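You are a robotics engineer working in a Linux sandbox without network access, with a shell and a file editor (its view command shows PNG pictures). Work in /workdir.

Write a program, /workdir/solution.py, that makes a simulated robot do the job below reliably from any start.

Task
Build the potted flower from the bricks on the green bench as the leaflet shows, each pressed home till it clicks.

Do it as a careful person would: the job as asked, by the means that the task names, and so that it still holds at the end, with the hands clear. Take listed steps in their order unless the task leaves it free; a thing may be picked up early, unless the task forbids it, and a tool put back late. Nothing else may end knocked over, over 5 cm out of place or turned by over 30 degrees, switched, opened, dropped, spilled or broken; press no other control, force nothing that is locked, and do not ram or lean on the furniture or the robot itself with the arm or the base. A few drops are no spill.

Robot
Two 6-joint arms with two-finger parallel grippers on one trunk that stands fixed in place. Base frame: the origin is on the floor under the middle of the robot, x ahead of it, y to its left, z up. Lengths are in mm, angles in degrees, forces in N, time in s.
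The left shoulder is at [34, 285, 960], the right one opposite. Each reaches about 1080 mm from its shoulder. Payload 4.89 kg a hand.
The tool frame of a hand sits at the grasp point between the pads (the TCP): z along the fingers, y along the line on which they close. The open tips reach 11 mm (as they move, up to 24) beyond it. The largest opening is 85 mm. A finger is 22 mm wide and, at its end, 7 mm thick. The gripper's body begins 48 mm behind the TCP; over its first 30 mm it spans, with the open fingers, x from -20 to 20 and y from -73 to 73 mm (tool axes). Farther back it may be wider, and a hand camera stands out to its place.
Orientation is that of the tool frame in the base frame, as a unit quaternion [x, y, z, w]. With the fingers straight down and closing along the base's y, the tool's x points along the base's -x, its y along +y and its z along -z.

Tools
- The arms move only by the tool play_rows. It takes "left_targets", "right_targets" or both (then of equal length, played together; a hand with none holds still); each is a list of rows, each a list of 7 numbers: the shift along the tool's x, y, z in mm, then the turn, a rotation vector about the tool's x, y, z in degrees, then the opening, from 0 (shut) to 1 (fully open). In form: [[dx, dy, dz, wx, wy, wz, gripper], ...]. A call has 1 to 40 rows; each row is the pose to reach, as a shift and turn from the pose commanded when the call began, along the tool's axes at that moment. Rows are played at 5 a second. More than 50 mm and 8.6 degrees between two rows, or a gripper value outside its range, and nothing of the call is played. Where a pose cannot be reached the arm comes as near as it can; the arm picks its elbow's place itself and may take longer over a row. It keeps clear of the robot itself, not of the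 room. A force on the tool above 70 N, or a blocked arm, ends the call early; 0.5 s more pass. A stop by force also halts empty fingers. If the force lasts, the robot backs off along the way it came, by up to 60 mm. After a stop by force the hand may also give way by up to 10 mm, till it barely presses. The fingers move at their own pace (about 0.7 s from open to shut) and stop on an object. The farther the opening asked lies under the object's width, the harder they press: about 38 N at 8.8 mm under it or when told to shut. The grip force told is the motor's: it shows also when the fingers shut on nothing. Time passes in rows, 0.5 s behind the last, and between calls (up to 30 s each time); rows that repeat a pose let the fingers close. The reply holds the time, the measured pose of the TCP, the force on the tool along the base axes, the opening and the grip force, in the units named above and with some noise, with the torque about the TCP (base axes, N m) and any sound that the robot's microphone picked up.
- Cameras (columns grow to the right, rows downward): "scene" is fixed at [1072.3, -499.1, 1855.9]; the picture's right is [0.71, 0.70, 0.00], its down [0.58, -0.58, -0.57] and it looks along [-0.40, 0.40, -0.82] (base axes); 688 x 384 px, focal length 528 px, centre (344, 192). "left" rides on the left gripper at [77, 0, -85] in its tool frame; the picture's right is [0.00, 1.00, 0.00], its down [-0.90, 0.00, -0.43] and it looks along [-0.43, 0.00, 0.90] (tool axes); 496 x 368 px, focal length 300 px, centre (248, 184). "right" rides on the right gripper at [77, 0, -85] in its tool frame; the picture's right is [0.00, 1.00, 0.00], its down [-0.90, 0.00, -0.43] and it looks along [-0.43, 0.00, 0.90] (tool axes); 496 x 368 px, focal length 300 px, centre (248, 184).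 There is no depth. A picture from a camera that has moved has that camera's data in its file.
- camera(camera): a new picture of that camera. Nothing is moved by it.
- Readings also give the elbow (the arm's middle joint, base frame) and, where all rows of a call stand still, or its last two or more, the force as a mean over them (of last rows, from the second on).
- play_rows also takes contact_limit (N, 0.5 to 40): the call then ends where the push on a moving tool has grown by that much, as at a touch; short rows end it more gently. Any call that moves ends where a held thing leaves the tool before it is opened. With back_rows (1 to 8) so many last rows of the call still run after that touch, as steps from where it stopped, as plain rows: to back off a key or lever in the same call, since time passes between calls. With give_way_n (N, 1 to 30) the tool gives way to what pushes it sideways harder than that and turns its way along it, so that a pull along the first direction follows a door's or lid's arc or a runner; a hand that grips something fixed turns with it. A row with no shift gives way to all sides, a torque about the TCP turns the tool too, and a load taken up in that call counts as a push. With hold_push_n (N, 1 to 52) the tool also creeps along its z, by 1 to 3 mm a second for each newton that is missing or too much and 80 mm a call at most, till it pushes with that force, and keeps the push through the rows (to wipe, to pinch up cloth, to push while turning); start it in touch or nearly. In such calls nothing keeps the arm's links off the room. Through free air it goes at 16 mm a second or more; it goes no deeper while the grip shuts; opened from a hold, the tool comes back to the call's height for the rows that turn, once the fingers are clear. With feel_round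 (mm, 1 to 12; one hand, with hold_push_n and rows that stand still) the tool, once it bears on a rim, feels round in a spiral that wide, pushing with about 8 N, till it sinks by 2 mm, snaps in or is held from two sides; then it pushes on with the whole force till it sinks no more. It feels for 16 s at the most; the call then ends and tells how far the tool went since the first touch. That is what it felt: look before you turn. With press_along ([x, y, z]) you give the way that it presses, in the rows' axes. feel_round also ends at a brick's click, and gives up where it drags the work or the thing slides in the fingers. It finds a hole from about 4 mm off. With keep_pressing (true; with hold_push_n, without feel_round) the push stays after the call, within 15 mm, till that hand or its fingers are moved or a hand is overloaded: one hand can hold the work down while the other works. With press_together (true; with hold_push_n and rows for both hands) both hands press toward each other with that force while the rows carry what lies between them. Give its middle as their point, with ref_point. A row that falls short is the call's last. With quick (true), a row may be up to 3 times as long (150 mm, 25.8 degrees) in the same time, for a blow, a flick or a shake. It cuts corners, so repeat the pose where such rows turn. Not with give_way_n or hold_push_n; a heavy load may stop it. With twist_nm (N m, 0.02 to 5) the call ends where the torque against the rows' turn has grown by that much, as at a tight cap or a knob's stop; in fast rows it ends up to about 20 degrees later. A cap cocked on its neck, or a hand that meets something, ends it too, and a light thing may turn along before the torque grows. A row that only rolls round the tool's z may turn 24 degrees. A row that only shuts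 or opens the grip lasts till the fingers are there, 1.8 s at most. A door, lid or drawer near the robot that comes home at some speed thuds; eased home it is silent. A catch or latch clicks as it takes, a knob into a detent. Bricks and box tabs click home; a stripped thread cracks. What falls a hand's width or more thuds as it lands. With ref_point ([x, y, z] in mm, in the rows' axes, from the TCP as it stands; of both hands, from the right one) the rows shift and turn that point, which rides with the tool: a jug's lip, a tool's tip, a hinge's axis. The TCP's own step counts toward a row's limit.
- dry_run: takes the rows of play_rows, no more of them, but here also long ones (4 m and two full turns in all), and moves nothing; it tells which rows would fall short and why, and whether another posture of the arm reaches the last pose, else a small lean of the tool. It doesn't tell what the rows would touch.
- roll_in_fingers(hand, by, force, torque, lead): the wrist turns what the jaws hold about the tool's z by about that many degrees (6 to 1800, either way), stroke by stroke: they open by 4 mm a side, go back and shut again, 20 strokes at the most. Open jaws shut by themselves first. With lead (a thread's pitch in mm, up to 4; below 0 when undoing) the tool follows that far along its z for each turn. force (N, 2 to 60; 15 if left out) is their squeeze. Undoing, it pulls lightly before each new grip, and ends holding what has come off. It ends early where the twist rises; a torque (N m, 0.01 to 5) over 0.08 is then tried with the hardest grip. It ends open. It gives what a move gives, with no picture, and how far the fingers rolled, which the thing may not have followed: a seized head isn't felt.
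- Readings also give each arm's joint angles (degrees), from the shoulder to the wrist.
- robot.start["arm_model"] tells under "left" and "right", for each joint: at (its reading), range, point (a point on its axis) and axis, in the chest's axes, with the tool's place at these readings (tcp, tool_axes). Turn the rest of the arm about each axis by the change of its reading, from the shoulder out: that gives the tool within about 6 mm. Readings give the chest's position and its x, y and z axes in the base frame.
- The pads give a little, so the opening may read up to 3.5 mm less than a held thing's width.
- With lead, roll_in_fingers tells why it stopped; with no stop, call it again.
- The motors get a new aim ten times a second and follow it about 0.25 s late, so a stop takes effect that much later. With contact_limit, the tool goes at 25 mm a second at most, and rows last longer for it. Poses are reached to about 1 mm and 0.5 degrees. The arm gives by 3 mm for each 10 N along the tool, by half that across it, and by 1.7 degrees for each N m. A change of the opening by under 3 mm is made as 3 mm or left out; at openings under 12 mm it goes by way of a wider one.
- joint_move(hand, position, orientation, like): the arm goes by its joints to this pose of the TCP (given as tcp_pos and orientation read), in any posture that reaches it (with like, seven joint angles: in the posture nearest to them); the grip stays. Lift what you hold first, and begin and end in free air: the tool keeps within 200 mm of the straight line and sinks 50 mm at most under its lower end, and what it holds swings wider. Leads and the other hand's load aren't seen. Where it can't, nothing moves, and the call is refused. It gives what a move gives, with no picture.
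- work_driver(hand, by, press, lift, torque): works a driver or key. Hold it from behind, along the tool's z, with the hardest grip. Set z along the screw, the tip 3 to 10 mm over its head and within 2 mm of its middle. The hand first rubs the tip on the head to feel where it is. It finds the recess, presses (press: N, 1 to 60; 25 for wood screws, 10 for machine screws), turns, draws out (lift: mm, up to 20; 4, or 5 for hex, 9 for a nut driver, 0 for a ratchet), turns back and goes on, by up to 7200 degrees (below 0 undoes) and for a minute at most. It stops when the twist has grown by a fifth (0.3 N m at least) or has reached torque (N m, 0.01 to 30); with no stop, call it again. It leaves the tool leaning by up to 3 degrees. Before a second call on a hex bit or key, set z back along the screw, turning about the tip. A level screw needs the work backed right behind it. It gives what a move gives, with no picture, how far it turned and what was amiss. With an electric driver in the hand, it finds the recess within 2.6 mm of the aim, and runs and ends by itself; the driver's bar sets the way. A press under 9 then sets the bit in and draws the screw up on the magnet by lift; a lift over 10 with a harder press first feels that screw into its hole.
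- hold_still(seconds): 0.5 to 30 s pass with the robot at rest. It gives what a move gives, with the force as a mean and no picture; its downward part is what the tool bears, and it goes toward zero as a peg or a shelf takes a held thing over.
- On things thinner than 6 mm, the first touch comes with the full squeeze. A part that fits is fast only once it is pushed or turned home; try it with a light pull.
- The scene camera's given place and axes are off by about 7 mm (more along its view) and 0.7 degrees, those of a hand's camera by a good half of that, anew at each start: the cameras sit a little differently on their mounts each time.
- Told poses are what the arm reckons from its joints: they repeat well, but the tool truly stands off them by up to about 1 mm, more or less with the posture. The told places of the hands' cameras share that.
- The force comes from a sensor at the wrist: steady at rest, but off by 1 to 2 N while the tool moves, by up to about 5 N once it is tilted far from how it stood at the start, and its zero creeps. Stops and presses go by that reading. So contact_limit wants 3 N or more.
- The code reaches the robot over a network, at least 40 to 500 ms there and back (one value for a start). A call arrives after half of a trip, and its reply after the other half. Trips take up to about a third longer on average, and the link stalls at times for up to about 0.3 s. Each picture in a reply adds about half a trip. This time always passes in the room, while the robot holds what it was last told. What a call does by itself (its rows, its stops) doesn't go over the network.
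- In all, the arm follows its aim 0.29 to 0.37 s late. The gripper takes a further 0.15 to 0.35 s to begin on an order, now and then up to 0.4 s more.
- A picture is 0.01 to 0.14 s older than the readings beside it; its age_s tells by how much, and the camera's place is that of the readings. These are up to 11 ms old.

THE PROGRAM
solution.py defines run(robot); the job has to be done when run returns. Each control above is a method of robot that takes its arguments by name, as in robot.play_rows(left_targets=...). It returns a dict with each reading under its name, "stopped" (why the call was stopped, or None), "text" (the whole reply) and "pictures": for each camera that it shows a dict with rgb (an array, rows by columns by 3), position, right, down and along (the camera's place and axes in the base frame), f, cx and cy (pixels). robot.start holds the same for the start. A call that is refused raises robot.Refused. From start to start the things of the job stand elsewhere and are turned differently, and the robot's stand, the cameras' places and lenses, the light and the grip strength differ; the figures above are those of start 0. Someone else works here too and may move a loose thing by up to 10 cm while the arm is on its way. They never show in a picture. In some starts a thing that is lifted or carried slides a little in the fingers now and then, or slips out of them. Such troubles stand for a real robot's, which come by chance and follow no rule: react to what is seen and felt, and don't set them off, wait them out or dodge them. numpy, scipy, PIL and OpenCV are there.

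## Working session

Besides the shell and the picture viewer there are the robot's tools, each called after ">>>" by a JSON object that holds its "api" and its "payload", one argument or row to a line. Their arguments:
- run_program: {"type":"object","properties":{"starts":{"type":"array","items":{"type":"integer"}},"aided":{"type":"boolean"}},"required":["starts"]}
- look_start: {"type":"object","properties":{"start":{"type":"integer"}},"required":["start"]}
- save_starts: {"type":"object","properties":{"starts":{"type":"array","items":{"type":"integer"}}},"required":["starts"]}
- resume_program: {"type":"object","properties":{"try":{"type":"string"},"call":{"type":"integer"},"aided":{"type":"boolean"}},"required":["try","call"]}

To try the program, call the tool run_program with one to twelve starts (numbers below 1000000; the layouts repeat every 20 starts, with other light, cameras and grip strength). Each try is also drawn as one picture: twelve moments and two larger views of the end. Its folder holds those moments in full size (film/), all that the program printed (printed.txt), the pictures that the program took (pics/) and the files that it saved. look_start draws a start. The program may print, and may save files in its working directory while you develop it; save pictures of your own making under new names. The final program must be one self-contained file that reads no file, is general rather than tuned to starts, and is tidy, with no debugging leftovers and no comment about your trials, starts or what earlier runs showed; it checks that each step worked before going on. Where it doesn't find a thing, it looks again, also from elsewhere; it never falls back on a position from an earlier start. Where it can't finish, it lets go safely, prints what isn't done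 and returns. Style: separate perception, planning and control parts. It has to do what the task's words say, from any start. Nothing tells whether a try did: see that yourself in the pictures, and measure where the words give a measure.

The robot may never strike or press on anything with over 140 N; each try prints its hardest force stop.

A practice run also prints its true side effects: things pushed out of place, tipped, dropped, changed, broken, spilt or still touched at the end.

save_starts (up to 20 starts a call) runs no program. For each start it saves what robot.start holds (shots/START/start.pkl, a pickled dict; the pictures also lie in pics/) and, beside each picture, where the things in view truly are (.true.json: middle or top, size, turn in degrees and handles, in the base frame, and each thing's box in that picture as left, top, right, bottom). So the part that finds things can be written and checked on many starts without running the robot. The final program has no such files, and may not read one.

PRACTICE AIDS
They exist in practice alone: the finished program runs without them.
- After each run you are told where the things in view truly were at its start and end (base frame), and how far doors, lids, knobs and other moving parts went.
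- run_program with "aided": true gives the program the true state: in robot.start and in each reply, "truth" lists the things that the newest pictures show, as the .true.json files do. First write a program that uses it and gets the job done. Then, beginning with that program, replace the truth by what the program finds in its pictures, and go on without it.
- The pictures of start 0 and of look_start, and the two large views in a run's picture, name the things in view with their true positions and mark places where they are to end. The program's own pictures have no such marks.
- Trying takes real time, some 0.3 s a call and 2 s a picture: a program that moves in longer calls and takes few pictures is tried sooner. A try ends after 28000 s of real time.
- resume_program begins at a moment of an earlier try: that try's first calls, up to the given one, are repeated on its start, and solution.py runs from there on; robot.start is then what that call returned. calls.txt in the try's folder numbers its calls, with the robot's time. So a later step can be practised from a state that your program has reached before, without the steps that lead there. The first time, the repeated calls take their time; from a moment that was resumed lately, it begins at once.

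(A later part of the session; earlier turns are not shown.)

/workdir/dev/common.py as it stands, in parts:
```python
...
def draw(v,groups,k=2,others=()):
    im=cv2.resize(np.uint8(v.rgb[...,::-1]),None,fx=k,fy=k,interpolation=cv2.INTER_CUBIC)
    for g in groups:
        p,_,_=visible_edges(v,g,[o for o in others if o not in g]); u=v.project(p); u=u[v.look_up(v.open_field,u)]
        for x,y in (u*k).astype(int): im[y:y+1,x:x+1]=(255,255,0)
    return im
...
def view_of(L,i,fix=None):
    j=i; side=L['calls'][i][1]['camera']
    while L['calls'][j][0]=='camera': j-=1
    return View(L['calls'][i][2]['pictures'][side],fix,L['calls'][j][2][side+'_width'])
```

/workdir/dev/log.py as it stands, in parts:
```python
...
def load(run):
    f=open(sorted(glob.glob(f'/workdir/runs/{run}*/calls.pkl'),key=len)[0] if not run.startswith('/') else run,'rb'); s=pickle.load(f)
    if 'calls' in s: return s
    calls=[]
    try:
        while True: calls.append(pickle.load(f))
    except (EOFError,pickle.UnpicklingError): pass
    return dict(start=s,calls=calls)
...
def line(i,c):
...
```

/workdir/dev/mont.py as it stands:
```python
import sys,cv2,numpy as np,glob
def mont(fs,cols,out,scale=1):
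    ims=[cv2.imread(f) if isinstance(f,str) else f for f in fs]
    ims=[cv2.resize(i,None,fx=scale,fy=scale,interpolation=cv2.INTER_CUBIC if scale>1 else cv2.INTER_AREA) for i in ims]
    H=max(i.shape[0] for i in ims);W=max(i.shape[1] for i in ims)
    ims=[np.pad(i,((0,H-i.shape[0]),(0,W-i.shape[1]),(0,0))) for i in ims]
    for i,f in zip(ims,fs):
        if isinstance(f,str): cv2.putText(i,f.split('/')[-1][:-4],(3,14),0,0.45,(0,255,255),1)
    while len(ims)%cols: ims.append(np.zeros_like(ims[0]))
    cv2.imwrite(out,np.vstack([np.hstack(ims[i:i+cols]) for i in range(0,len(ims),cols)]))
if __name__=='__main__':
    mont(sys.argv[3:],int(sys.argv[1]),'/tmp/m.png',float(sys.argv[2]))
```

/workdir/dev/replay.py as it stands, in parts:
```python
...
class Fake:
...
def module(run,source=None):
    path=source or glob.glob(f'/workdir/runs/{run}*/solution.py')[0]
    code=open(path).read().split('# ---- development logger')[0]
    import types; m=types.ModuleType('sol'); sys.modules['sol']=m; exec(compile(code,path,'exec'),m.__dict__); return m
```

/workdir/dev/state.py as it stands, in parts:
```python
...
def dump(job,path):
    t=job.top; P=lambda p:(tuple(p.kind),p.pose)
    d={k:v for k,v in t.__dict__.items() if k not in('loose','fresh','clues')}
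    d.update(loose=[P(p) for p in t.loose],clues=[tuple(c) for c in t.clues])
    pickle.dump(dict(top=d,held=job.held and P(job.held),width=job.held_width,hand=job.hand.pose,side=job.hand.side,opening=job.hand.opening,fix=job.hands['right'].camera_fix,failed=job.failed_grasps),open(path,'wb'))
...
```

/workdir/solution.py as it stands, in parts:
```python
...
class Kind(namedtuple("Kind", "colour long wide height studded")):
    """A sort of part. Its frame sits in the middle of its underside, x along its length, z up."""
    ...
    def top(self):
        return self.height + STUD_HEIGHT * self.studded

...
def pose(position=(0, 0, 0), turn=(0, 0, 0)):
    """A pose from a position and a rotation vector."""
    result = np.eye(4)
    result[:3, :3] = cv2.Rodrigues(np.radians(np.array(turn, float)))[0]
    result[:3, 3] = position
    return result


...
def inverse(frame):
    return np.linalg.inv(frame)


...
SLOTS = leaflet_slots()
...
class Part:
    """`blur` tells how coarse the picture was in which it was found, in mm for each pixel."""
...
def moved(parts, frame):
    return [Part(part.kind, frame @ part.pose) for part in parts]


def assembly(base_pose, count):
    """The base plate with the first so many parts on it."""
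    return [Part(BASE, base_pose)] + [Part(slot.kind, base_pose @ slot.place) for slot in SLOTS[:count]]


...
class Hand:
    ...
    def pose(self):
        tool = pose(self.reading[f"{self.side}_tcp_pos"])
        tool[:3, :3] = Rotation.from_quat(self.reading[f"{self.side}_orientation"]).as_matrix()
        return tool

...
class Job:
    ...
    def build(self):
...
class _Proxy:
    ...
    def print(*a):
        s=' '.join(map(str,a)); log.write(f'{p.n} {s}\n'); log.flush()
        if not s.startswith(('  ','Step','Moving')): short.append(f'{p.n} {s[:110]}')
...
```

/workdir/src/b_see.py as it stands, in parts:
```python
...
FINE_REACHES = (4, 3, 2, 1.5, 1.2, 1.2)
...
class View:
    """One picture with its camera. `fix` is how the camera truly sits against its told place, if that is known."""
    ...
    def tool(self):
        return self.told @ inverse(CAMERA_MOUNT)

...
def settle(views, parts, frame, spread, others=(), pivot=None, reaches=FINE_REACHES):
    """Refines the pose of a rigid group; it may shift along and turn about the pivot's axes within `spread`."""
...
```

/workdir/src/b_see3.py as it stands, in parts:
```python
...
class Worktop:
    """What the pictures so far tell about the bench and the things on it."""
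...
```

```bash
cd /workdir; cat > dev/aimlog.py <<'E'
"""aimlog.py RUN a b: replays; for each aim look between calls a and b prints held pose and seat vs truth, and draws"""
import sys,os; sys.path.insert(0,'/workdir/dev')
from replay import *
import cv2
run=sys.argv[1]; a,b=map(int,sys.argv[2:4]); L=load(run); m=module(run,f'/workdir/runs/{run}/solution.py'); m.print=lambda *a:None
fake=Fake(L,b); job=m.Job(fake); old=m.seat_pose; out=[]
def seat(view,top,held):
    s=old(view,top,held); i=fake.i-1
    out.append(dict(i=i,base=top.base.copy(),built=top.built,held=(tuple(job.held.kind),job.held.pose),seat=s,fix=job.hand.camera_fix,opening=job.hand.opening))
    if i>=a: print(i,job.held.kind,'held',job.held.pose[:3,3].round(2).tolist(),np.round(np.degrees(job.held.pose[:2,2]),1),'seat',s[:3,3].round(2).tolist(),'base',top.base[:2,3].round(2).tolist())
    return s
m.seat_pose=seat
try: job.build()
except (Diverged,m.Trouble) as e: print(e)
pickle.dump(out,open(f'/tmp/aims_{run}.pkl','wb'))
E
python3 dev/aimlog.py 016_start12 380 662; cat > /tmp/t12.py <<'E'
import sys; sys.path.insert(0,'/workdir/dev')
from common import *
from log import load
run=sys.argv[1]; L=load(run); A={a['i']:a for a in pickle.load(open(f'/tmp/aims_{run}.pkl','rb'))}; ims=[]
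for i in map(int,sys.argv[2:]):
    a=A[i]; v=view_of(L,i,a['fix']); held=moved([Part(Kind(*a['held'][0]),a['held'][1])],v.tool)
    fr=a['seat']@inverse(SLOTS[a['built']].place)
    ims.append(draw(v,[held,assembly(fr,a['built'])],3,held)[250:1050,400:1100])
cv2.imwrite('/tmp/m.png',np.hstack(ims))
E
python3 /tmp/t12.py 016_start12 461 649
```

```text
382 yellow 2x2 brick held [0.01, 0.17, 30.05] [0. 0.] seat [497.98, 45.41, 855.04] base [498.0, 45.21]
402 red 2x2 brick held [0.14, 0.19, 29.95] [-0.  0.] seat [473.18, 26.19, 855.02] base [498.64, 45.13]
420 red 2x2 brick held [-0.1, 0.22, 30.11] [0. 0.] seat [524.86, 64.82, 855.07] base [499.25, 45.57]
438 red 2x4 brick held [0.72, 0.22, 29.94] [0. 0.] seat [499.66, 45.04, 874.18] base [499.33, 44.43]
461 white 2x2 tile held [0.06, 0.38, 24.22] [ 0.1 -0. ] seat [498.59, 43.36, 893.34] base [498.47, 43.04]
479 white 2x2 tile held [-0.07, 0.41, 24.24] [0. 0.] seat [498.7, 43.7, 893.34] base [498.65, 43.37]
498 white 2x2 tile held [-0.1, 0.41, 24.27] [-0.  0.] seat [499.07, 43.74, 893.33] base [499.03, 43.51]
517 white 2x2 tile held [-0.12, 0.39, 24.28] [-0.  0.] seat [499.15, 43.98, 893.32] base [499.19, 43.81]
536 white 2x2 tile held [-0.15, 0.38, 24.28] [-0.  0.] seat [499.02, 43.7, 893.33] base [499.09, 43.54]
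555 white 2x2 tile held [-0.15, 0.35, 24.24] [0. 0.] seat [499.35, 44.12, 893.31] base [499.3, 43.85]
592 white 2x2 tile held [-0.05, 0.29, 24.21] [ 0.1 -0. ] seat [499.19, 43.82, 893.26] base [499.34, 43.78]
611 white 2x2 tile held [-0.17, 0.29, 24.14] [0.1 0. ] seat [499.34, 43.89, 893.29] base [499.53, 43.96]
630 white 2x2 tile held [-0.16, 0.38, 24.06] [0.2 0. ] seat [499.6, 44.45, 893.32] base [499.67, 44.23]
649 white 2x2 tile held [-0.21, 0.32, 24.0] [0.3 0. ] seat [500.63, 45.2, 893.44] base [500.61, 44.78]
```

View /tmp/m.png

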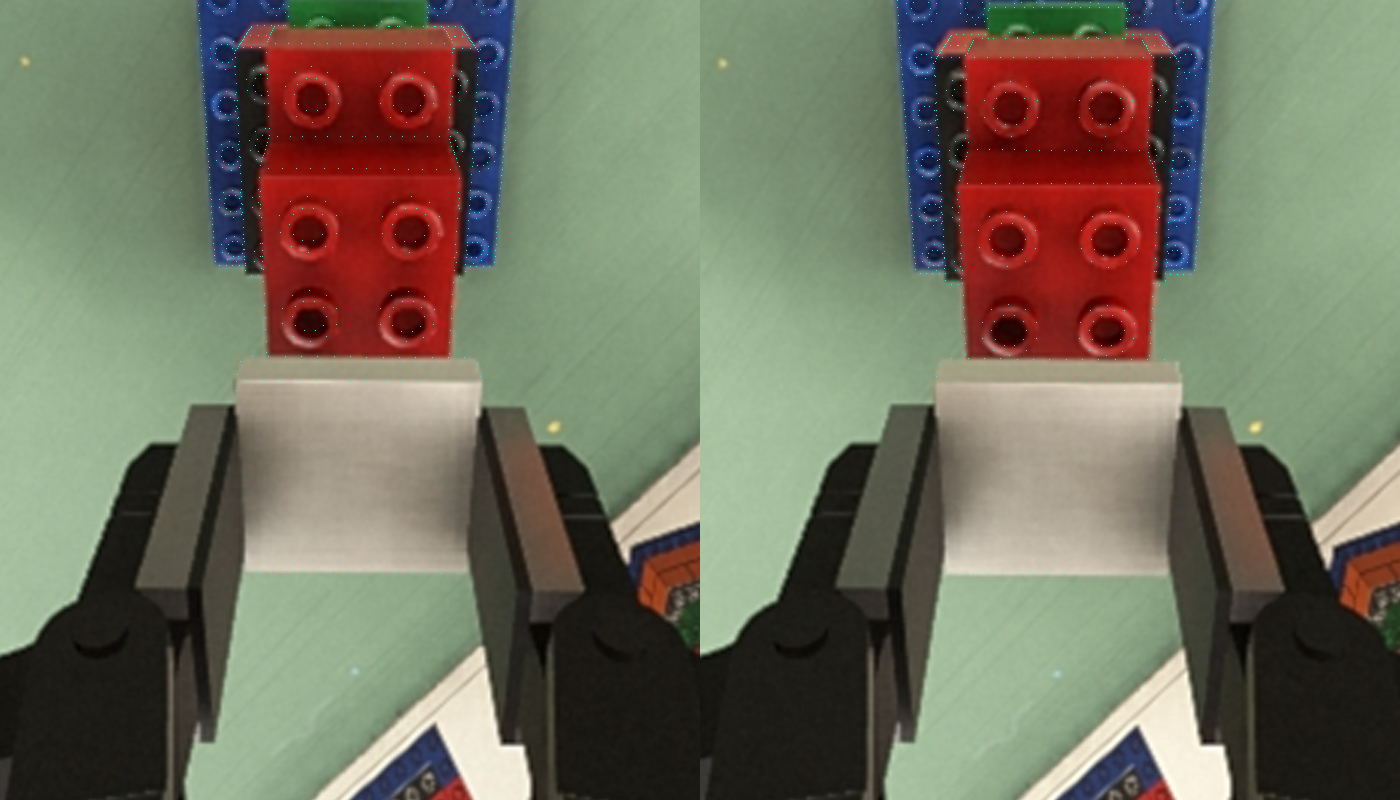

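```bash
cd /workdir; ls runs | grep -E "^01[56]" | grep -v 015_start4 | xargs -P2 -I{} sh -c 'python3 dev/aimlog.py {} 9999 9999 > /dev/null 2>&1'; ls /tmp/aims_*
```

```text
Still running in the background as job /tmp/bash_jobs.1000/846eefd3ea09 (pid 7714).
```

```bash
cd /workdir; cat /tmp/bash_jobs.1000/846eefd3ea09/stdout; cat > dev/t_seat.py <<'E'
import os; os.environ['OMP_NUM_THREADS']=os.environ['OPENBLAS_NUM_THREADS']='1'
import sys; sys.path.insert(0,'/workdir/dev')
from common import *
from log import load
import glob
def cases():
    f='/tmp/seatcases.pkl'
    if os.path.exists(f): return pickle.load(open(f,'rb'))
    out=[]
    for p in sorted(glob.glob('/tmp/aims_*.pkl')):
        run=p[10:-4]; L=load(run); A=pickle.load(open(p,'rb')); C=L['calls']
        for n,a in enumerate(A):
            i=a['i']; j=next(k for k in range(i+1,len(C)) if C[k][0]=='camera')
            seg=C[i+1:j]; ease=[c for c in seg if c[1].get('hold_push_n')==1]; touch=[c for c in seg if c[1].get('contact_limit')==4]
            if not ease: continue
            def P(r):
                t=pose(r['right_tcp_pos']); t[:3,:3]=Rotation.from_quat(r['right_orientation']).as_matrix(); return t
            k=i
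            while C[k][0]=='camera': k-=1
            out.append(dict(a,run=run,pic=C[i][2]['pictures']['right'],final=P(ease[-1][2]),touch=P(touch[0][2]),before=P(C[k][2]),click=any('click' in str(c[2].get('heard')) for c in seg)))
    pickle.dump(out,open(f,'wb')); return out
def prep(a):
    v=View(a['pic'],a['fix'],a['opening']); held=Part(Kind(*a['held'][0]),a['held'][1]); top=Worktop(); top.base=a['base']; top.built=a['built']; top.height=a['base'][2,3]
    return v,held,top
if __name__=='__main__':
    C=cases(); print(len(C))
    for a in C:
        v,held,top=prep(a); fin=(v.tool@inverse(a['before'])@a['final']@held.pose)[:3,3]; tch=(v.tool@inverse(a['before'])@a['touch']@held.pose)[:3,3]
        R=a['final'][:3,:3].T
        print(a['run'][4:],a['i'],a['built'],'OK ' if a['click'] else '-- ','final',np.round(R@(fin-a['seat'][:3,3]),1).tolist(),'touch',np.round(R@(tch-a['seat'][:3,3]),1).tolist())
E
python3 dev/t_seat.py > /tmp/o1.txt; grep -c OK /tmp/o1.txt; grep -- "--" /tmp/o1.txt -A1 | grep -v "^--$" | head -70
```

```text
/tmp/aims_015_start13.pkl
/tmp/aims_015_start3.pkl
/tmp/aims_015_start6.pkl
/tmp/aims_015_start7.pkl
/tmp/aims_015_start8.pkl
/tmp/aims_016_start10.pkl
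/tmp/aims_016_start12.pkl
/tmp/aims_016_start13.pkl
/tmp/aims_016_start14.pkl
/tmp/aims_016_start4.pkl
/tmp/aims_016_start9.pkl
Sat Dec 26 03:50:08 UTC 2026
156
/tmp/o1.txt:start3 253 6 --  final [-0.4, -0.6, -4.4] touch [-0.4, -0.4, -4.4]
/tmp/o1.txt:start6 316 9 --  final [-0.2, 0.3, -3.9] touch [0.0, 0.3, -4.6]
/tmp/o1.txt:start7 89 0 --  final [-0.9, -0.3, -4.1] touch [-0.8, -0.5, -4.2]
/tmp/o1.txt:start7 411 14 --  final [-0.2, 0.1, -3.2] touch [0.2, -0.3, -3.8]
/tmp/o1.txt:start8 70 0 --  final [-0.8, 0.1, -2.7] touch [-0.2, -0.4, -5.0]
/tmp/o1.txt:start8 91 0 --  final [-0.5, -0.0, -4.7] touch [-0.4, -0.6, -5.4]
/tmp/o1.txt:start8 111 0 --  final [0.6, -0.7, -4.2] touch [0.8, -0.4, -4.7]
/tmp/o1.txt:start8 132 0 --  final [-0.7, 0.3, -0.6] touch [-0.8, -0.4, -3.8]
/tmp/o1.txt:start8 275 5 --  final [0.5, 0.7, 3.6] touch [0.2, 0.5, -4.5]
/tmp/o1.txt:start8 295 5 --  final [-0.3, 0.1, -2.4] touch [-0.6, -0.1, -3.0]
/tmp/o1.txt:start8 339 5 --  final [-0.0, 0.3, 4.0] touch [-0.2, 0.1, -4.8]
/tmp/o1.txt:start8 360 5 --  final [-0.6, -0.3, -1.4] touch [-0.9, -0.1, -2.0]
/tmp/o1.txt:start8 467 8 --  final [0.4, -0.3, -4.3] touch [0.9, 0.5, -4.2]
/tmp/o1.txt:start10 251 7 --  final [-0.4, -0.8, -4.7] touch [-0.2, -0.5, -4.9]
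/tmp/o1.txt:start10 290 8 --  final [0.0, 0.8, -3.9] touch [0.3, 0.8, -4.0]
/tmp/o1.txt:start12 170 4 --  final [-0.1, -0.3, 1.9] touch [0.2, 0.7, -3.4]
/tmp/o1.txt:start12 191 4 --  final [-0.1, -0.0, -3.3] touch [0.1, 0.0, -3.9]
/tmp/o1.txt:start12 212 4 --  final [0.6, -0.3, -3.4] touch [0.7, -0.3, -4.3]
/tmp/o1.txt:start12 233 4 --  final [-0.4, -0.1, -3.7] touch [-0.7, 0.2, -4.1]
/tmp/o1.txt:start12 461 14 --  final [-0.4, 0.4, -3.7] touch [-0.1, 0.3, -3.7]
/tmp/o1.txt:start12 479 14 --  final [-0.1, 0.2, -4.1] touch [0.1, 0.1, -4.1]
/tmp/o1.txt:start12 498 14 --  final [0.5, 0.5, -4.2] touch [0.9, 0.4, -4.2]
/tmp/o1.txt:start12 517 14 --  final [-0.7, 0.3, -3.6] touch [-0.5, 0.3, -3.7]
/tmp/o1.txt:start12 536 14 --  final [-0.2, 1.1, -3.9] touch [-0.0, 0.9, -3.9]
/tmp/o1.txt:start12 555 14 --  final [-0.1, -0.6, -3.8] touch [0.5, -0.6, -4.0]
/tmp/o1.txt:start12 592 14 --  final [-0.9, 0.0, -3.6] touch [-0.6, -0.0, -3.9]
/tmp/o1.txt:start12 611 14 --  final [-0.7, 0.0, -4.0] touch [0.0, -0.1, -4.0]
/tmp/o1.txt:start12 630 14 --  final [1.0, -0.6, -4.1] touch [1.7, -0.6, -4.3]
/tmp/o1.txt:start14 138 4 --  final [-0.5, -1.1, 9.1] touch [0.1, -0.3, -3.3]
/tmp/o1.txt:start14 173 5 --  final [-0.2, -0.2, 7.9] touch [0.2, -0.1, -3.6]
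/tmp/o1.txt:start4 230 5 --  final [-0.5, -0.9, 2.4] touch [-0.0, 0.1, -3.6]
/tmp/o1.txt:start9 69 0 --  final [0.8, -1.1, -1.7] touch [0.1, -0.9, -4.7]
/tmp/o1.txt:start9 90 0 --  final [-0.1, 0.1, -0.7] touch [-0.5, 0.2, -4.8]
/tmp/o1.txt:start9 383 10 --  final [0.4, -0.0, -4.1] touch [0.5, -0.1, -4.2]grep: -A1: No such file or directory
```

```bash
cd /workdir; cat > /tmp/t13.py <<'E'
import sys; sys.path.insert(0,'/workdir/dev')
from t_seat import *
def est(view,top,held,depth,spread,reaches=FINE_REACHES[1:]):
    slot=SLOTS[top.built]; seat=top.base@slot.place; model=assembly(np.eye(4),top.built)
    near=[p for p in model if p.pose[2,3]+p.kind.height>slot.place[2,3]-depth]; rest=moved([p for p in model if p not in near],top.base)
    fr=settle([view],near,top.base,spread,held+rest,pose(seat[:3,3]),reaches); return fr@slot.place
E={'A':None,'top':(1,(1.5,1.5,.4,.3,.3,1)),'topz':(1,(1.5,1.5,1.5,.3,.3,1)),'topz0':(1,(1.5,1.5,.1,.3,.3,1)),'toptilt':(1,(1.5,1.5,.4,1,1,1)),'two':(21,(1.5,1.5,.4,.3,.3,1)),'three':(42,(1.5,1.5,.4,.5,.5,1)),'alltilt':(999,(1.5,1.5,.4,1.5,1.5,1))}
C=cases(); res={k:[] for k in E}
for a in C:
    v,held,top=prep(a); H=moved([held],v.tool); T=v.tool@inverse(a['before']); R=a['final'][:3,:3].T
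    fin=(T@a['final']@held.pose)[:3,3]; tch=(T@a['touch']@held.pose)[:3,3]
    for k,e in E.items():
        s=a['seat'] if e is None else est(v,top,H,*e)
        res[k].append(np.r_[R@(fin-s[:3,3]),R@(tch-s[:3,3])])
pickle.dump(res,open('/tmp/res.pkl','wb'))
E
time python3 /tmp/t13.py; cat > /tmp/t14.py <<'E'
import sys; sys.path.insert(0,'/workdir/dev')
from t_seat import *
C=cases(); res=pickle.load(open('/tmp/res.pkl','rb')); A=np.array(res['A'])
ok=np.array([a['click'] for a in C])&(np.abs(A[:,2])<2); stuck=(A[:,2]<-3.2); built=np.array([a['built'] for a in C])
h=A[:,2]-A[:,5]
for k,r in res.items():
    r=np.array(r); e=np.hypot(r[:,3],r[:,4])
    auc=(e[stuck][:,None]>e[ok][None]).mean()
    print(k.ljust(8),'final mean',r[ok,:3].mean(0).round(2).tolist(),'sd',r[ok,:3].std(0).round(2).tolist(),'hi sd',r[ok&(built>6),:3].std(0).round(2).tolist(),'auc',round(auc,2),'corr',np.corrcoef(e[ok],h[ok])[0,1].round(2),'stuck e',e[stuck].round(1).tolist())
r=np.array(res['top'])
for b in range(15): print(b,(ok&(built==b)).sum(),A[ok&(built==b),:3].mean(0).round(2).tolist(),A[ok&(built==b),:3].std(0).round(2).tolist(),r[ok&(built==b),:3].mean(0).round(2).tolist(),r[ok&(built==b),:3].std(0).round(2).tolist())
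E
python3 /tmp/t14.py
```

```text
A        final mean [-0.17, -0.06, 0.13] sd [0.44, 0.36, 0.71] hi sd [0.4, 0.34, 0.51] auc 0.7 corr 0.19 stuck e [0.6, 0.3, 0.9, 0.7, 0.9, 1.0, 0.5, 0.9, 0.1, 0.7, 0.7, 0.3, 0.1, 1.0, 0.6, 0.9, 0.8, 0.6, 0.1, 1.8, 0.5]
top      final mean [-0.15, -0.05, 0.15] sd [0.45, 0.37, 0.73] hi sd [0.43, 0.38, 0.52] auc 0.8 corr 0.18 stuck e [0.6, 0.4, 0.9, 0.7, 0.9, 0.9, 0.6, 0.9, 0.2, 0.8, 0.7, 0.7, 0.5, 0.6, 0.8, 0.8, 0.8, 0.9, 0.4, 1.6, 0.6]
topz     final mean [-0.23, -0.06, 0.39] sd [0.45, 0.37, 0.79] hi sd [0.42, 0.37, 0.64] auc 0.74 corr 0.2 stuck e [0.6, 0.4, 0.9, 0.7, 0.9, 1.0, 0.6, 0.9, 0.1, 0.6, 0.8, 0.6, 0.4, 0.7, 0.7, 0.8, 0.9, 0.7, 0.4, 1.8, 0.4]
topz0    final mean [-0.13, -0.05, 0.11] sd [0.45, 0.37, 0.72] hi sd [0.43, 0.37, 0.51] auc 0.8 corr 0.19 stuck e [0.6, 0.4, 1.0, 0.7, 1.0, 0.9, 0.6, 0.9, 0.2, 0.8, 0.7, 0.8, 0.5, 0.5, 0.8, 0.8, 0.8, 0.9, 0.5, 1.6, 0.6]
toptilt  final mean [-0.17, -0.05, 0.15] sd [0.45, 0.37, 0.72] hi sd [0.43, 0.38, 0.51] auc 0.78 corr 0.19 stuck e [0.6, 0.4, 1.0, 0.7, 0.9, 1.0, 0.6, 0.9, 0.2, 0.7, 0.7, 0.7, 0.5, 0.6, 0.9, 0.8, 0.8, 0.8, 0.4, 1.6, 0.6]
two      final mean [-0.12, -0.07, 0.15] sd [0.45, 0.36, 0.71] hi sd [0.43, 0.36, 0.52] auc 0.83 corr 0.23 stuck e [0.6, 0.3, 0.9, 0.7, 0.9, 0.9, 0.6, 0.9, 0.1, 0.7, 0.7, 0.9, 1.1, 2.1, 0.5, 0.8, 0.8, 0.9, 1.4, 3.0, 0.6]
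three    final mean [-0.16, -0.07, 0.15] sd [0.45, 0.35, 0.7] hi sd [0.43, 0.34, 0.51] auc 0.8 corr 0.18 stuck e [0.6, 0.3, 0.9, 0.7, 0.9, 1.0, 0.5, 0.9, 0.1, 0.7, 0.7, 0.9, 1.1, 2.1, 0.2, 0.8, 0.8, 0.9, 1.4, 3.0, 0.6]
alltilt  final mean [-0.12, -0.07, 0.12] sd [0.45, 0.34, 0.71] hi sd [0.44, 0.33, 0.51] auc 0.79 corr 0.23 stuck e [0.6, 0.3, 1.0, 0.7, 0.9, 1.0, 0.5, 0.8, 0.1, 0.7, 0.7, 0.9, 1.1, 2.1, 0.4, 0.8, 1.0, 0.5, 1.4, 3.0, 0.6]
0 8 [-0.16, -0.08, 0.5] [0.44, 0.3, 0.99] [-0.16, -0.08, 0.5] [0.44, 0.29, 0.98]
1 7 [-0.06, -0.29, 0.96] [0.35, 0.41, 1.0] [-0.06, -0.29, 0.96] [0.35, 0.41, 1.0]
2 7 [0.19, -0.09, 0.41] [0.73, 0.37, 0.81] [0.17, 0.03, 0.46] [0.75, 0.32, 0.83]
3 5 [-0.16, -0.15, 0.8] [0.38, 0.29, 0.8] [-0.24, -0.15, 0.94] [0.37, 0.27, 0.86]
4 3 [0.07, -0.35, 1.03] [0.23, 0.21, 0.48] [0.02, -0.28, 1.1] [0.15, 0.16, 0.47]
5 3 [0.07, -0.35, 0.94] [0.27, 0.17, 0.36] [0.02, -0.33, 1.03] [0.16, 0.12, 0.39]
6 11 [-0.19, -0.01, -0.25] [0.42, 0.4, 0.29] [-0.16, -0.02, -0.26] [0.47, 0.37, 0.3]
7 11 [-0.08, 0.04, -0.05] [0.28, 0.24, 0.51] [-0.08, 0.05, -0.03] [0.27, 0.22, 0.52]
8 11 [-0.14, -0.18, -0.09] [0.23, 0.27, 0.4] [-0.15, -0.23, -0.05] [0.21, 0.29, 0.43]
9 10 [-0.34, -0.01, -0.37] [0.43, 0.37, 0.29] [-0.26, 0.02, -0.36] [0.53, 0.49, 0.36]
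10 11 [-0.26, -0.08, -0.22] [0.43, 0.28, 0.28] [-0.23, -0.09, -0.18] [0.44, 0.24, 0.28]
11 11 [-0.14, 0.08, -0.27] [0.31, 0.33, 0.36] [-0.16, 0.09, -0.26] [0.34, 0.38, 0.36]
12 11 [-0.18, -0.06, 0.39] [0.43, 0.49, 0.59] [-0.22, -0.07, 0.44] [0.46, 0.53, 0.6]
13 7 [-0.27, 0.0, 0.28] [0.62, 0.4, 0.71] [-0.14, 0.02, 0.33] [0.65, 0.42, 0.69]
14 10 [-0.39, 0.11, -0.05] [0.37, 0.21, 0.38] [-0.29, 0.09, -0.05] [0.43, 0.19, 0.33]
real	0m32.334s
user	0m32.213s
sys	0m0.052s
```

```bash
cd /workdir; grep -l feel_round runs/*/solution.py dev/*.py; python3 - <<'E'
import sys; sys.path.insert(0,'/workdir/dev')
from log import load,line
import glob
for run in sorted(glob.glob('runs/00[2-8]*')):
    try: L=load(run[5:])
    except Exception as e: print(run,'none'); continue
    for i,c in enumerate(L['calls']):
        if 'feel_round' in c[1] or 'give_way_n' in c[1]: print(run,line(i,c)); print([l for l in c[2]['text'].split('\n') if 'felt' in l or 'sank' in l])
E
sed -n 1,400p runs/015_start8/log.txt | grep -v confirm | sed -n 1,60p
```

```text
runs/006_start0/solution.py
runs/002_start0 none
runs/003_start19 none
runs/004_start0 none
runs/005_start0 none
runs/006_start0 none
runs/007_start0 none
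36 Moving the red 2x4 brick to where it is easier to take.
36    1.0 right (15, 0, 0, 0) [933. -30. 749.] [-0. -0.  1.] [850. -63. 769.] [-149.   15.]
50 Moving the orange 2x4 brick to where it is easier to take.
50    1.0 right (15, 0, 0, 0) [ 254. -162.  749.] [ 0. -0.  1.] [364. -46. 764.] [-9. 15.]
76    first 5.0
81    end 3.2 []
86    end 2.7 []
89    stick [0.86 0.86 0.3 ]
96    first 5.4
101    end 4.7 []
106    end 4.7 []
109    stick [0.87 0.85 0.3 ]
117    first 4.7
122    end 4.4 []
127    end 4.2 []
130    stick [0.9  0.87 0.28]
138    first 3.8
143    end 1.0 []
148    end 0.6 []
151    stick [0.89 0.35 0.86]
163    fingertips 0.2 [0.1]
166 Step 2: the orange 2x4 brick is pressed home.
179    first 3.3
184    end -2.0 [0.3]
187 Step 2: the orange 2x4 brick is pressed home.
200    first 3.0
205    end -0.4 [-0.5]
208 Step 3: the orange 2x4 brick is pressed home.
208 Moving the red 2x2 brick to where it is easier to take.
208    5.0 right (55, 0, 0, 0) [547.  66. 749.] [-0. -0.  1.] [561.  15. 763.] [-67.  55.]
235    first 3.1
240    end -2.0 [-2.2]
243 Step 3: the orange 2x4 brick is pressed home.
258    first 2.5
263    end -4.1 [-4.6]
266 Step 4: the black 2x4 plate is pressed home.
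280    first 4.5
285    end -2.5 []
290    end -3.6 []
293    stick [0.7  0.71 0.29]
301    first 3.0
306    end 2.8 []
311    end 2.4 []
314    stick [0.72 0.74 0.26]
317 Trouble: the black 2x4 plate has slid in the fingers.
322    stick [0.76 0.79 0.33]
345    first 4.8
350    end -2.7 []
355    end -4.0 []
358    stick [0.74 0.76 0.33]
366    first 2.0
371    end 1.2 []
376    end 1.4 []
379    stick [0.79 0.74 0.32]
382 Trouble: the black 2x4 plate has slid in the fingers.
387    stick [0.75 0.78 0.29]
409    first 3.3
414    end -2.3 [-2.2]
417 Step 4: the black 2x4 plate is pressed home.
431    first 2.9
```

```bash
cd /workdir; grep -n -B25 -A25 feel_round runs/006_start0/solution.py | tail -70; ls runs/006_start0; cut -c1-260 runs/006_start0/printed.txt | tail -60; cat dev/x_stick.py | head -40
```

```text
447-      if True:
448-        R.move(shifted(p.pose@grip,(0,0,20))); st=R.feel(p.pose@grip,8)
449-        R.set_fingers(0); w0=R.opening
450-        held=Part(p.kind,inverse(R.pose)@p.pose); parts.remove(p)
451-        held.pose=inverse(tool_pose((0,0,R.pose[2,3]-740),yaw_and_tilt(grip)[0]))
452-        R.rise(30)
453-        def goal(): return base.pose@slot.place@level_pose(0,0,0,sym)@inverse(held.pose)
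454-        travel(shifted(goal(),(0,0,30)),None,held)
455-        t=snap('place',built=built,kind=tuple(p.kind),held=held.pose,sym=sym)
456-        for x in parts_of(t):
457-            if x.kind==BASE:
458-                y=heading(x.pose[:3,0]); 
459-                if np.linalg.norm(x.middle-base.middle)>3: print('BASE MOVED',x.middle)
460-                base.pose=x.pose
461-        print('==',slot.step,p.kind,'gap %.1f'%g,'touch' if st else '','w',w0,R.opening,R.read('grip_force'),[ (x['centre'],x['tilt']) for x in t if NAMES.get(x['name'])==p.kind and x['centre'][2]>goal()[2,3]-20],np.round(R.pose[:3,3]))
462-        G=goal(); off=np.zeros(3)
463-        away=base.pose[:3,:3]@(slot.place[:3,3]*(1,1,0))/16
464-        if built and SLOTS[built-1].step==slot.step: off=away/np.linalg.norm(away)*1.5
465-        R.move(shifted(G,off+(0,0,22)))
466-        st=R.feel(shifted(G,off+(0,0,5.6)),5)
467-        R.move(shifted(G,(0,0,5.4)))
468-        c0=R.clicks
469-        def rep(tag,s): print('   ',tag,'d',np.round(R.pose[:3,3]-G[:3,3],1),'F',R.force,'click',R.clicks-c0,'t',R.reading['time_s'],(s or '')[:150],{k:v for k,v in R.reading.items() if not k.startswith(('left','right_','chest','right joints','stopped')) and k not in('text','pictures','truth','time_s','heard')})
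470-        rep('above',st and 'TOUCH')
471-        if built%2==0:
472:            s=R.play([R.pose]*20,hold_push_n=25,feel_round=3); rep('feel',s)
473-        else:
474-            for F in (6,12,18,24,32):
475-                s=R.play([R.pose]*6,hold_push_n=F); rep('push%d'%F,s)
476-                if R.clicks>c0: break
477-        if R.clicks==c0:
478:            s=R.play([R.pose]*20,hold_push_n=35,feel_round=4); rep('feel2',s)
479-        R.rest(); rep('rest','')
480-        R.set_fingers(w+12); rep('open','')
481-        built+=1
482-        R.rise(45); t=snap('check',built=built)
483-        for x in parts_of(t):
484-            if x.kind==BASE: base.pose=x.pose
485-        print('    base',base.pose[:2,3],heading(base.pose[:3,0]).round(),[(x['centre'],x['yaw'],x['tilt']) for x in t if NAMES.get(x['name'])==p.kind and x['centre'][2]>755-9*(p.kind.height<10)])
calls.txt
film
film.png
log.pkl
pics
printed.txt
solution.py
== 2 orange 2x4 brick gap 25.3  w 31.7 31.7 37.5 [([600.0, -14.0, 788.0], 0)] [600. -14. 806.]
    above d [-0.2  0.1  6.4] F [ 0.    0.3  -0.88] click 0 t 78.3  {}
    feel d [2.  1.2 2.5] F [-0.52  0.17  7.28] click 0 t 95.8  {'the right tool went since the first touch': [2.0, 1.1, -1.1]}
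    feel2 d [2.7 1.8 2.3] F [-0.59  0.17  7.39] click 0 t 112.9  {'the right tool went since the first touch': [0.5, 0.6, -0.1]}
    rest d [2.7 1.6 2.3] F [-2.07  1.4   7.07] click 0 t 114.2  {}
    open d [2.8 1.5 2.3] F [-0.76  0.38 -0.46] click 0 t 116.7  {}
    base [601. -27.] 170.0 [([604.0, -12.0, 761.0], 170.0, 0)]
== 2 orange 2x4 brick gap 33.0  w 63.7 63.7 37.6 [([604.0, -12.0, 761.0], 0), ([248.0, 155.0, 752.0], 0), ([599.0, -44.0, 788.0], 1), ([468.0, -115.0, 752.0], 0)] [599. -43. 802.]
    above d [0.1 0.4 5.8] F [-0.42 -0.1  -0.07] click 0 t 139.8  {}
    push6 d [0.5 0.4 3.2] F [-1.13 -0.33  4.36] click 0 t 141.9  {}
    push12 d [0.8 0.5 2.9] F [-2.8  -1.15 10.8 ] click 0 t 144.1  {}
    push18 d [0.7 0.4 0.4] F [-2.12  0.13 15.19] click 0 t 146.2  {}
    push24 d [ 0.7  0.3 -0.1] F [-3.96 -0.83 22.01] click 1 t 148.3  {}
    rest d [ 0.8  0.4 -0.1] F [-3.81 -0.69 22.24] click 1 t 149.6  {}
    open d [ 0.5  0.3 -0.1] F [-0.7   0.79 -0.28] click 1 t 152.1  {}
Traceback (most recent call last):
  File "solution.py", line 395, in run
    try: main(robot)
         ~~~~^^^^^^^
  File "solution.py", line 482, in main
    R.rise(45); t=snap('check',built=built)
    ~~~~~~^^^^
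  File "solution.py", line 374, in rise
    self.move(shifted(self.pose, (0, 0, height)), opening, 15.0)
    ~~~~~~~~~^^^^^^^^^^^^^^^^^^^^^^^^^^^^^^^^^^^^^^^^^^^^^^^^^^^
  File "solution.py", line 371, in move
    self.follow(glide(self.side, self.pose, goal, shift), opening)
    ~~~~~~~~~~~^^^^^^^^^^^^^^^^^^^^^^^^^^^^^^^^^^^^^^^^^^^^^^^^^^^
  File "solution.py", line 368, in follow
    raise Trouble(f"the {self.side} arm fell short of its goal")
<run_path>.Trouble: the right arm fell short of its goal

# experiment: leave parts for the fingertips, unpressed or home
_press_in=Job.press_in
_done=set()
def _x_press_in(self,seated):
    n=self.top.built
    if n in _done: return _press_in(self,seated)
    _done.add(n)
    if n in (0,3,4,6,7,11,12,14):
        self.lower_onto_studs(seated); print('   X unpressed',n); return SLID
    r=_press_in(self,seated)
    if r==CLICKED and n in (1,5,9,13):
        print('   X home',n); return NEITHER
    return r
Job.press_in=_x_press_in
```

```bash
cd /workdir; cat > /tmp/t14.py <<'E'
import sys; sys.path.insert(0,'/workdir/dev')
from t_seat import *
C=cases(); res=pickle.load(open('/tmp/res.pkl','rb')); A=np.array(res['two'])
click=np.array([a['click'] for a in C]); ok=click&(np.abs(A[:,2])<1.2); stuck=(A[:,2]<-3.2); built=np.array([a['built'] for a in C])
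h=A[:,2]-A[:,5]
print('travel of successes',np.histogram(h[ok&(built>5)],np.arange(1.5,5.6,.25))[0])
print('first, successes   ',np.histogram(-A[click,5],np.arange(1.5,5.6,.25))[0])
print('first, failures    ',np.histogram(-A[~click,5],np.arange(1.5,5.6,.25))[0])
e=np.hypot(A[:,3],A[:,4])
print('err successes',np.histogram(e[click],np.arange(0,1.6,.15))[0]); print('err failures ',np.histogram(e[~click],np.arange(0,1.6,.15))[0])
print('touch err mean',A[:,3:5].mean(0),A[:,3:5].std(0),'fail',A[~click,3:5].mean(0))
E
python3 /tmp/t14.py;  python3 - <<'E'
import sys; sys.path.insert(0,'/workdir/dev')
from log import load,line
import numpy as np
from scipy.spatial.transform import Rotation as R
np.set_printoptions(precision=2)
# how do small commanded moves come out?
rows=[]
for run in ('016_start12','016_start10','016_start9','015_start8'):
    L=load(run); C=L['calls']; prev=None
    for i,c in enumerate(C):
        if c[0]!='play_rows' or 'right_targets' not in c[1]: continue
        r=c[2]
        if prev is not None and len(c[1])==1 and len(c[1]['right_targets'])==3:
            t=np.array(c[1]['right_targets'][-1]); M=R.from_quat(prev['right_orientation']).as_matrix()
            want=M@t[:3]; got=np.array(r['right_tcp_pos'])-prev['right_tcp_pos']
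            if 0.2<np.linalg.norm(want)<2.5: rows.append(np.r_[want,got])
        prev=r
a=np.array(rows); print(len(a))
for k in range(3): print(k,np.polyfit(a[:,k],a[:,3+k],1),np.std(a[:,3+k]-a[:,k]))
print(a[:25].round(1))
E
```

```text
travel of successes [ 0  3  5  5 15 16 26  8  3  0  2  3  2  1  0  1]
first, successes    [ 2  2  5  5 15 23 37 21 26  6  2  3  3  1  1  2]
first, failures     [0 1 0 0 0 1 1 3 4 7 6 3 4 2 1 1]
err successes [11 32 35 40 20 13  2  2  0  1]
err failures  [2 2 3 4 7 6 5 1 1 1]
touch err mean [-0. -0.] [0.5 0.4] fail [ 0.2 -0.1]
310
0 [ 1.12 -0.01] 0.39947696749096956
1 [ 1.13 -0.01] 0.3844351723847005
2 [1.07 0.  ] 0.38893657084085365
[[-0.7 -0.6  2.2 -1.2 -1.3  1.9]
 [ 0.5  0.7  0.3  0.9  1.  -0.2]
 [-0.5 -0.3  0.5 -0.7 -0.4  1.1]
 [-0.3  0.3 -0.7  0.  -0.2 -1.2]
 [ 0.1 -0.5  2.   0.2 -0.8  2.1]
 [ 0.5 -0.2  1.   1.5 -0.7  1.2]
 [ 0.3 -0.2  0.2  0.1  0.   0. ]
 [ 0.2 -0.2  0.2  0.   0.   0.1]
 [-0.8  2.  -0.9 -0.5  2.3 -1. ]
 [ 1.  -2.  -0.   0.8 -2.1  0.2]
 [ 0.2  0.1 -0.2  0.   0.1  0. ]
 [-1.1 -1.6 -0.2 -0.5 -1.2  0.1]
 [ 0.3  0.5 -0.1 -0.2  0.1 -0.1]
 [ 0.5  0.4  0.   0.8  1.1  0. ]
 [-0.6 -0.5 -0.7 -0.9 -0.3 -1. ]
 [-1.3 -0.9 -0.9 -1.  -1.3 -1.3]
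 [-0.3  0.4  0.4  0.   0.9 -0.1]
 [-0.5 -0.5 -0.6 -0.8 -0.3 -0.8]
 [-0.1 -0.3 -0.3 -0.9 -1.3 -0.9]
 [ 0.8 -1.   0.8  0.6 -1.   0.9]
 [-0.8 -0.3 -0.  -1.4 -0.1  0.3]
 [ 0.6 -0.2 -0.3  0.5 -1.2 -0.3]
 [ 0.6  0.9 -0.   0.7  1.  -0.1]
 [-0.1  0.1 -0.5  0.  -0.1 -1. ]
 [-0.1  0.2  0.5  0.  -0.1  0.9]]
```

```bash
cd /workdir; ls; ls src dev; wc -l src/*; cat dev/make.sh
```

```text
dev
pics
runs
shots
solution.py
src
src_bak_0100
start0
dev:
aimlog.py
audit.py
colours.py
common.py
ed.py
exp1.py
far.py
layouts.py
leaf.json
leaf2.json
leaf_dev.py
lib0.py
log.py
make.sh
mont.py
replay.py
show.py
state.py
t_cal.py
t_cal2.py
t_conf.py
t_det.py
t_dims.py
t_fk.py
t_hang.py
t_held.py
t_ik.py
t_leaf.py
t_leaf2.py
t_mount.py
t_plan.py
t_probe.py
t_rep.py
t_rep2.py
t_seat.py
t_slot.py
t_tile.py
t_top.py
t_under.py
t_under2.py
trace.py
wrap.py
x_flip.py
x_probe.py
x_stick.py

src:
a_model.py
b_see.py
b_see2.py
b_see3.py
c_plan.py
d_control.py
e_job.py
   282 src/a_model.py
   394 src/b_see.py
    56 src/b_see2.py
   476 src/b_see3.py
   471 src/c_plan.py
   113 src/d_control.py
   505 src/e_job.py
  2297 total
#!/bin/bash
cd /workdir; cat src/a_model.py src/b_see.py src/b_see2.py src/b_see3.py src/c_plan.py src/d_control.py src/e_job.py "$@" > solution.py; python3 -c "import ast;ast.parse(open('solution.py').read())"; wc -l solution.py
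```

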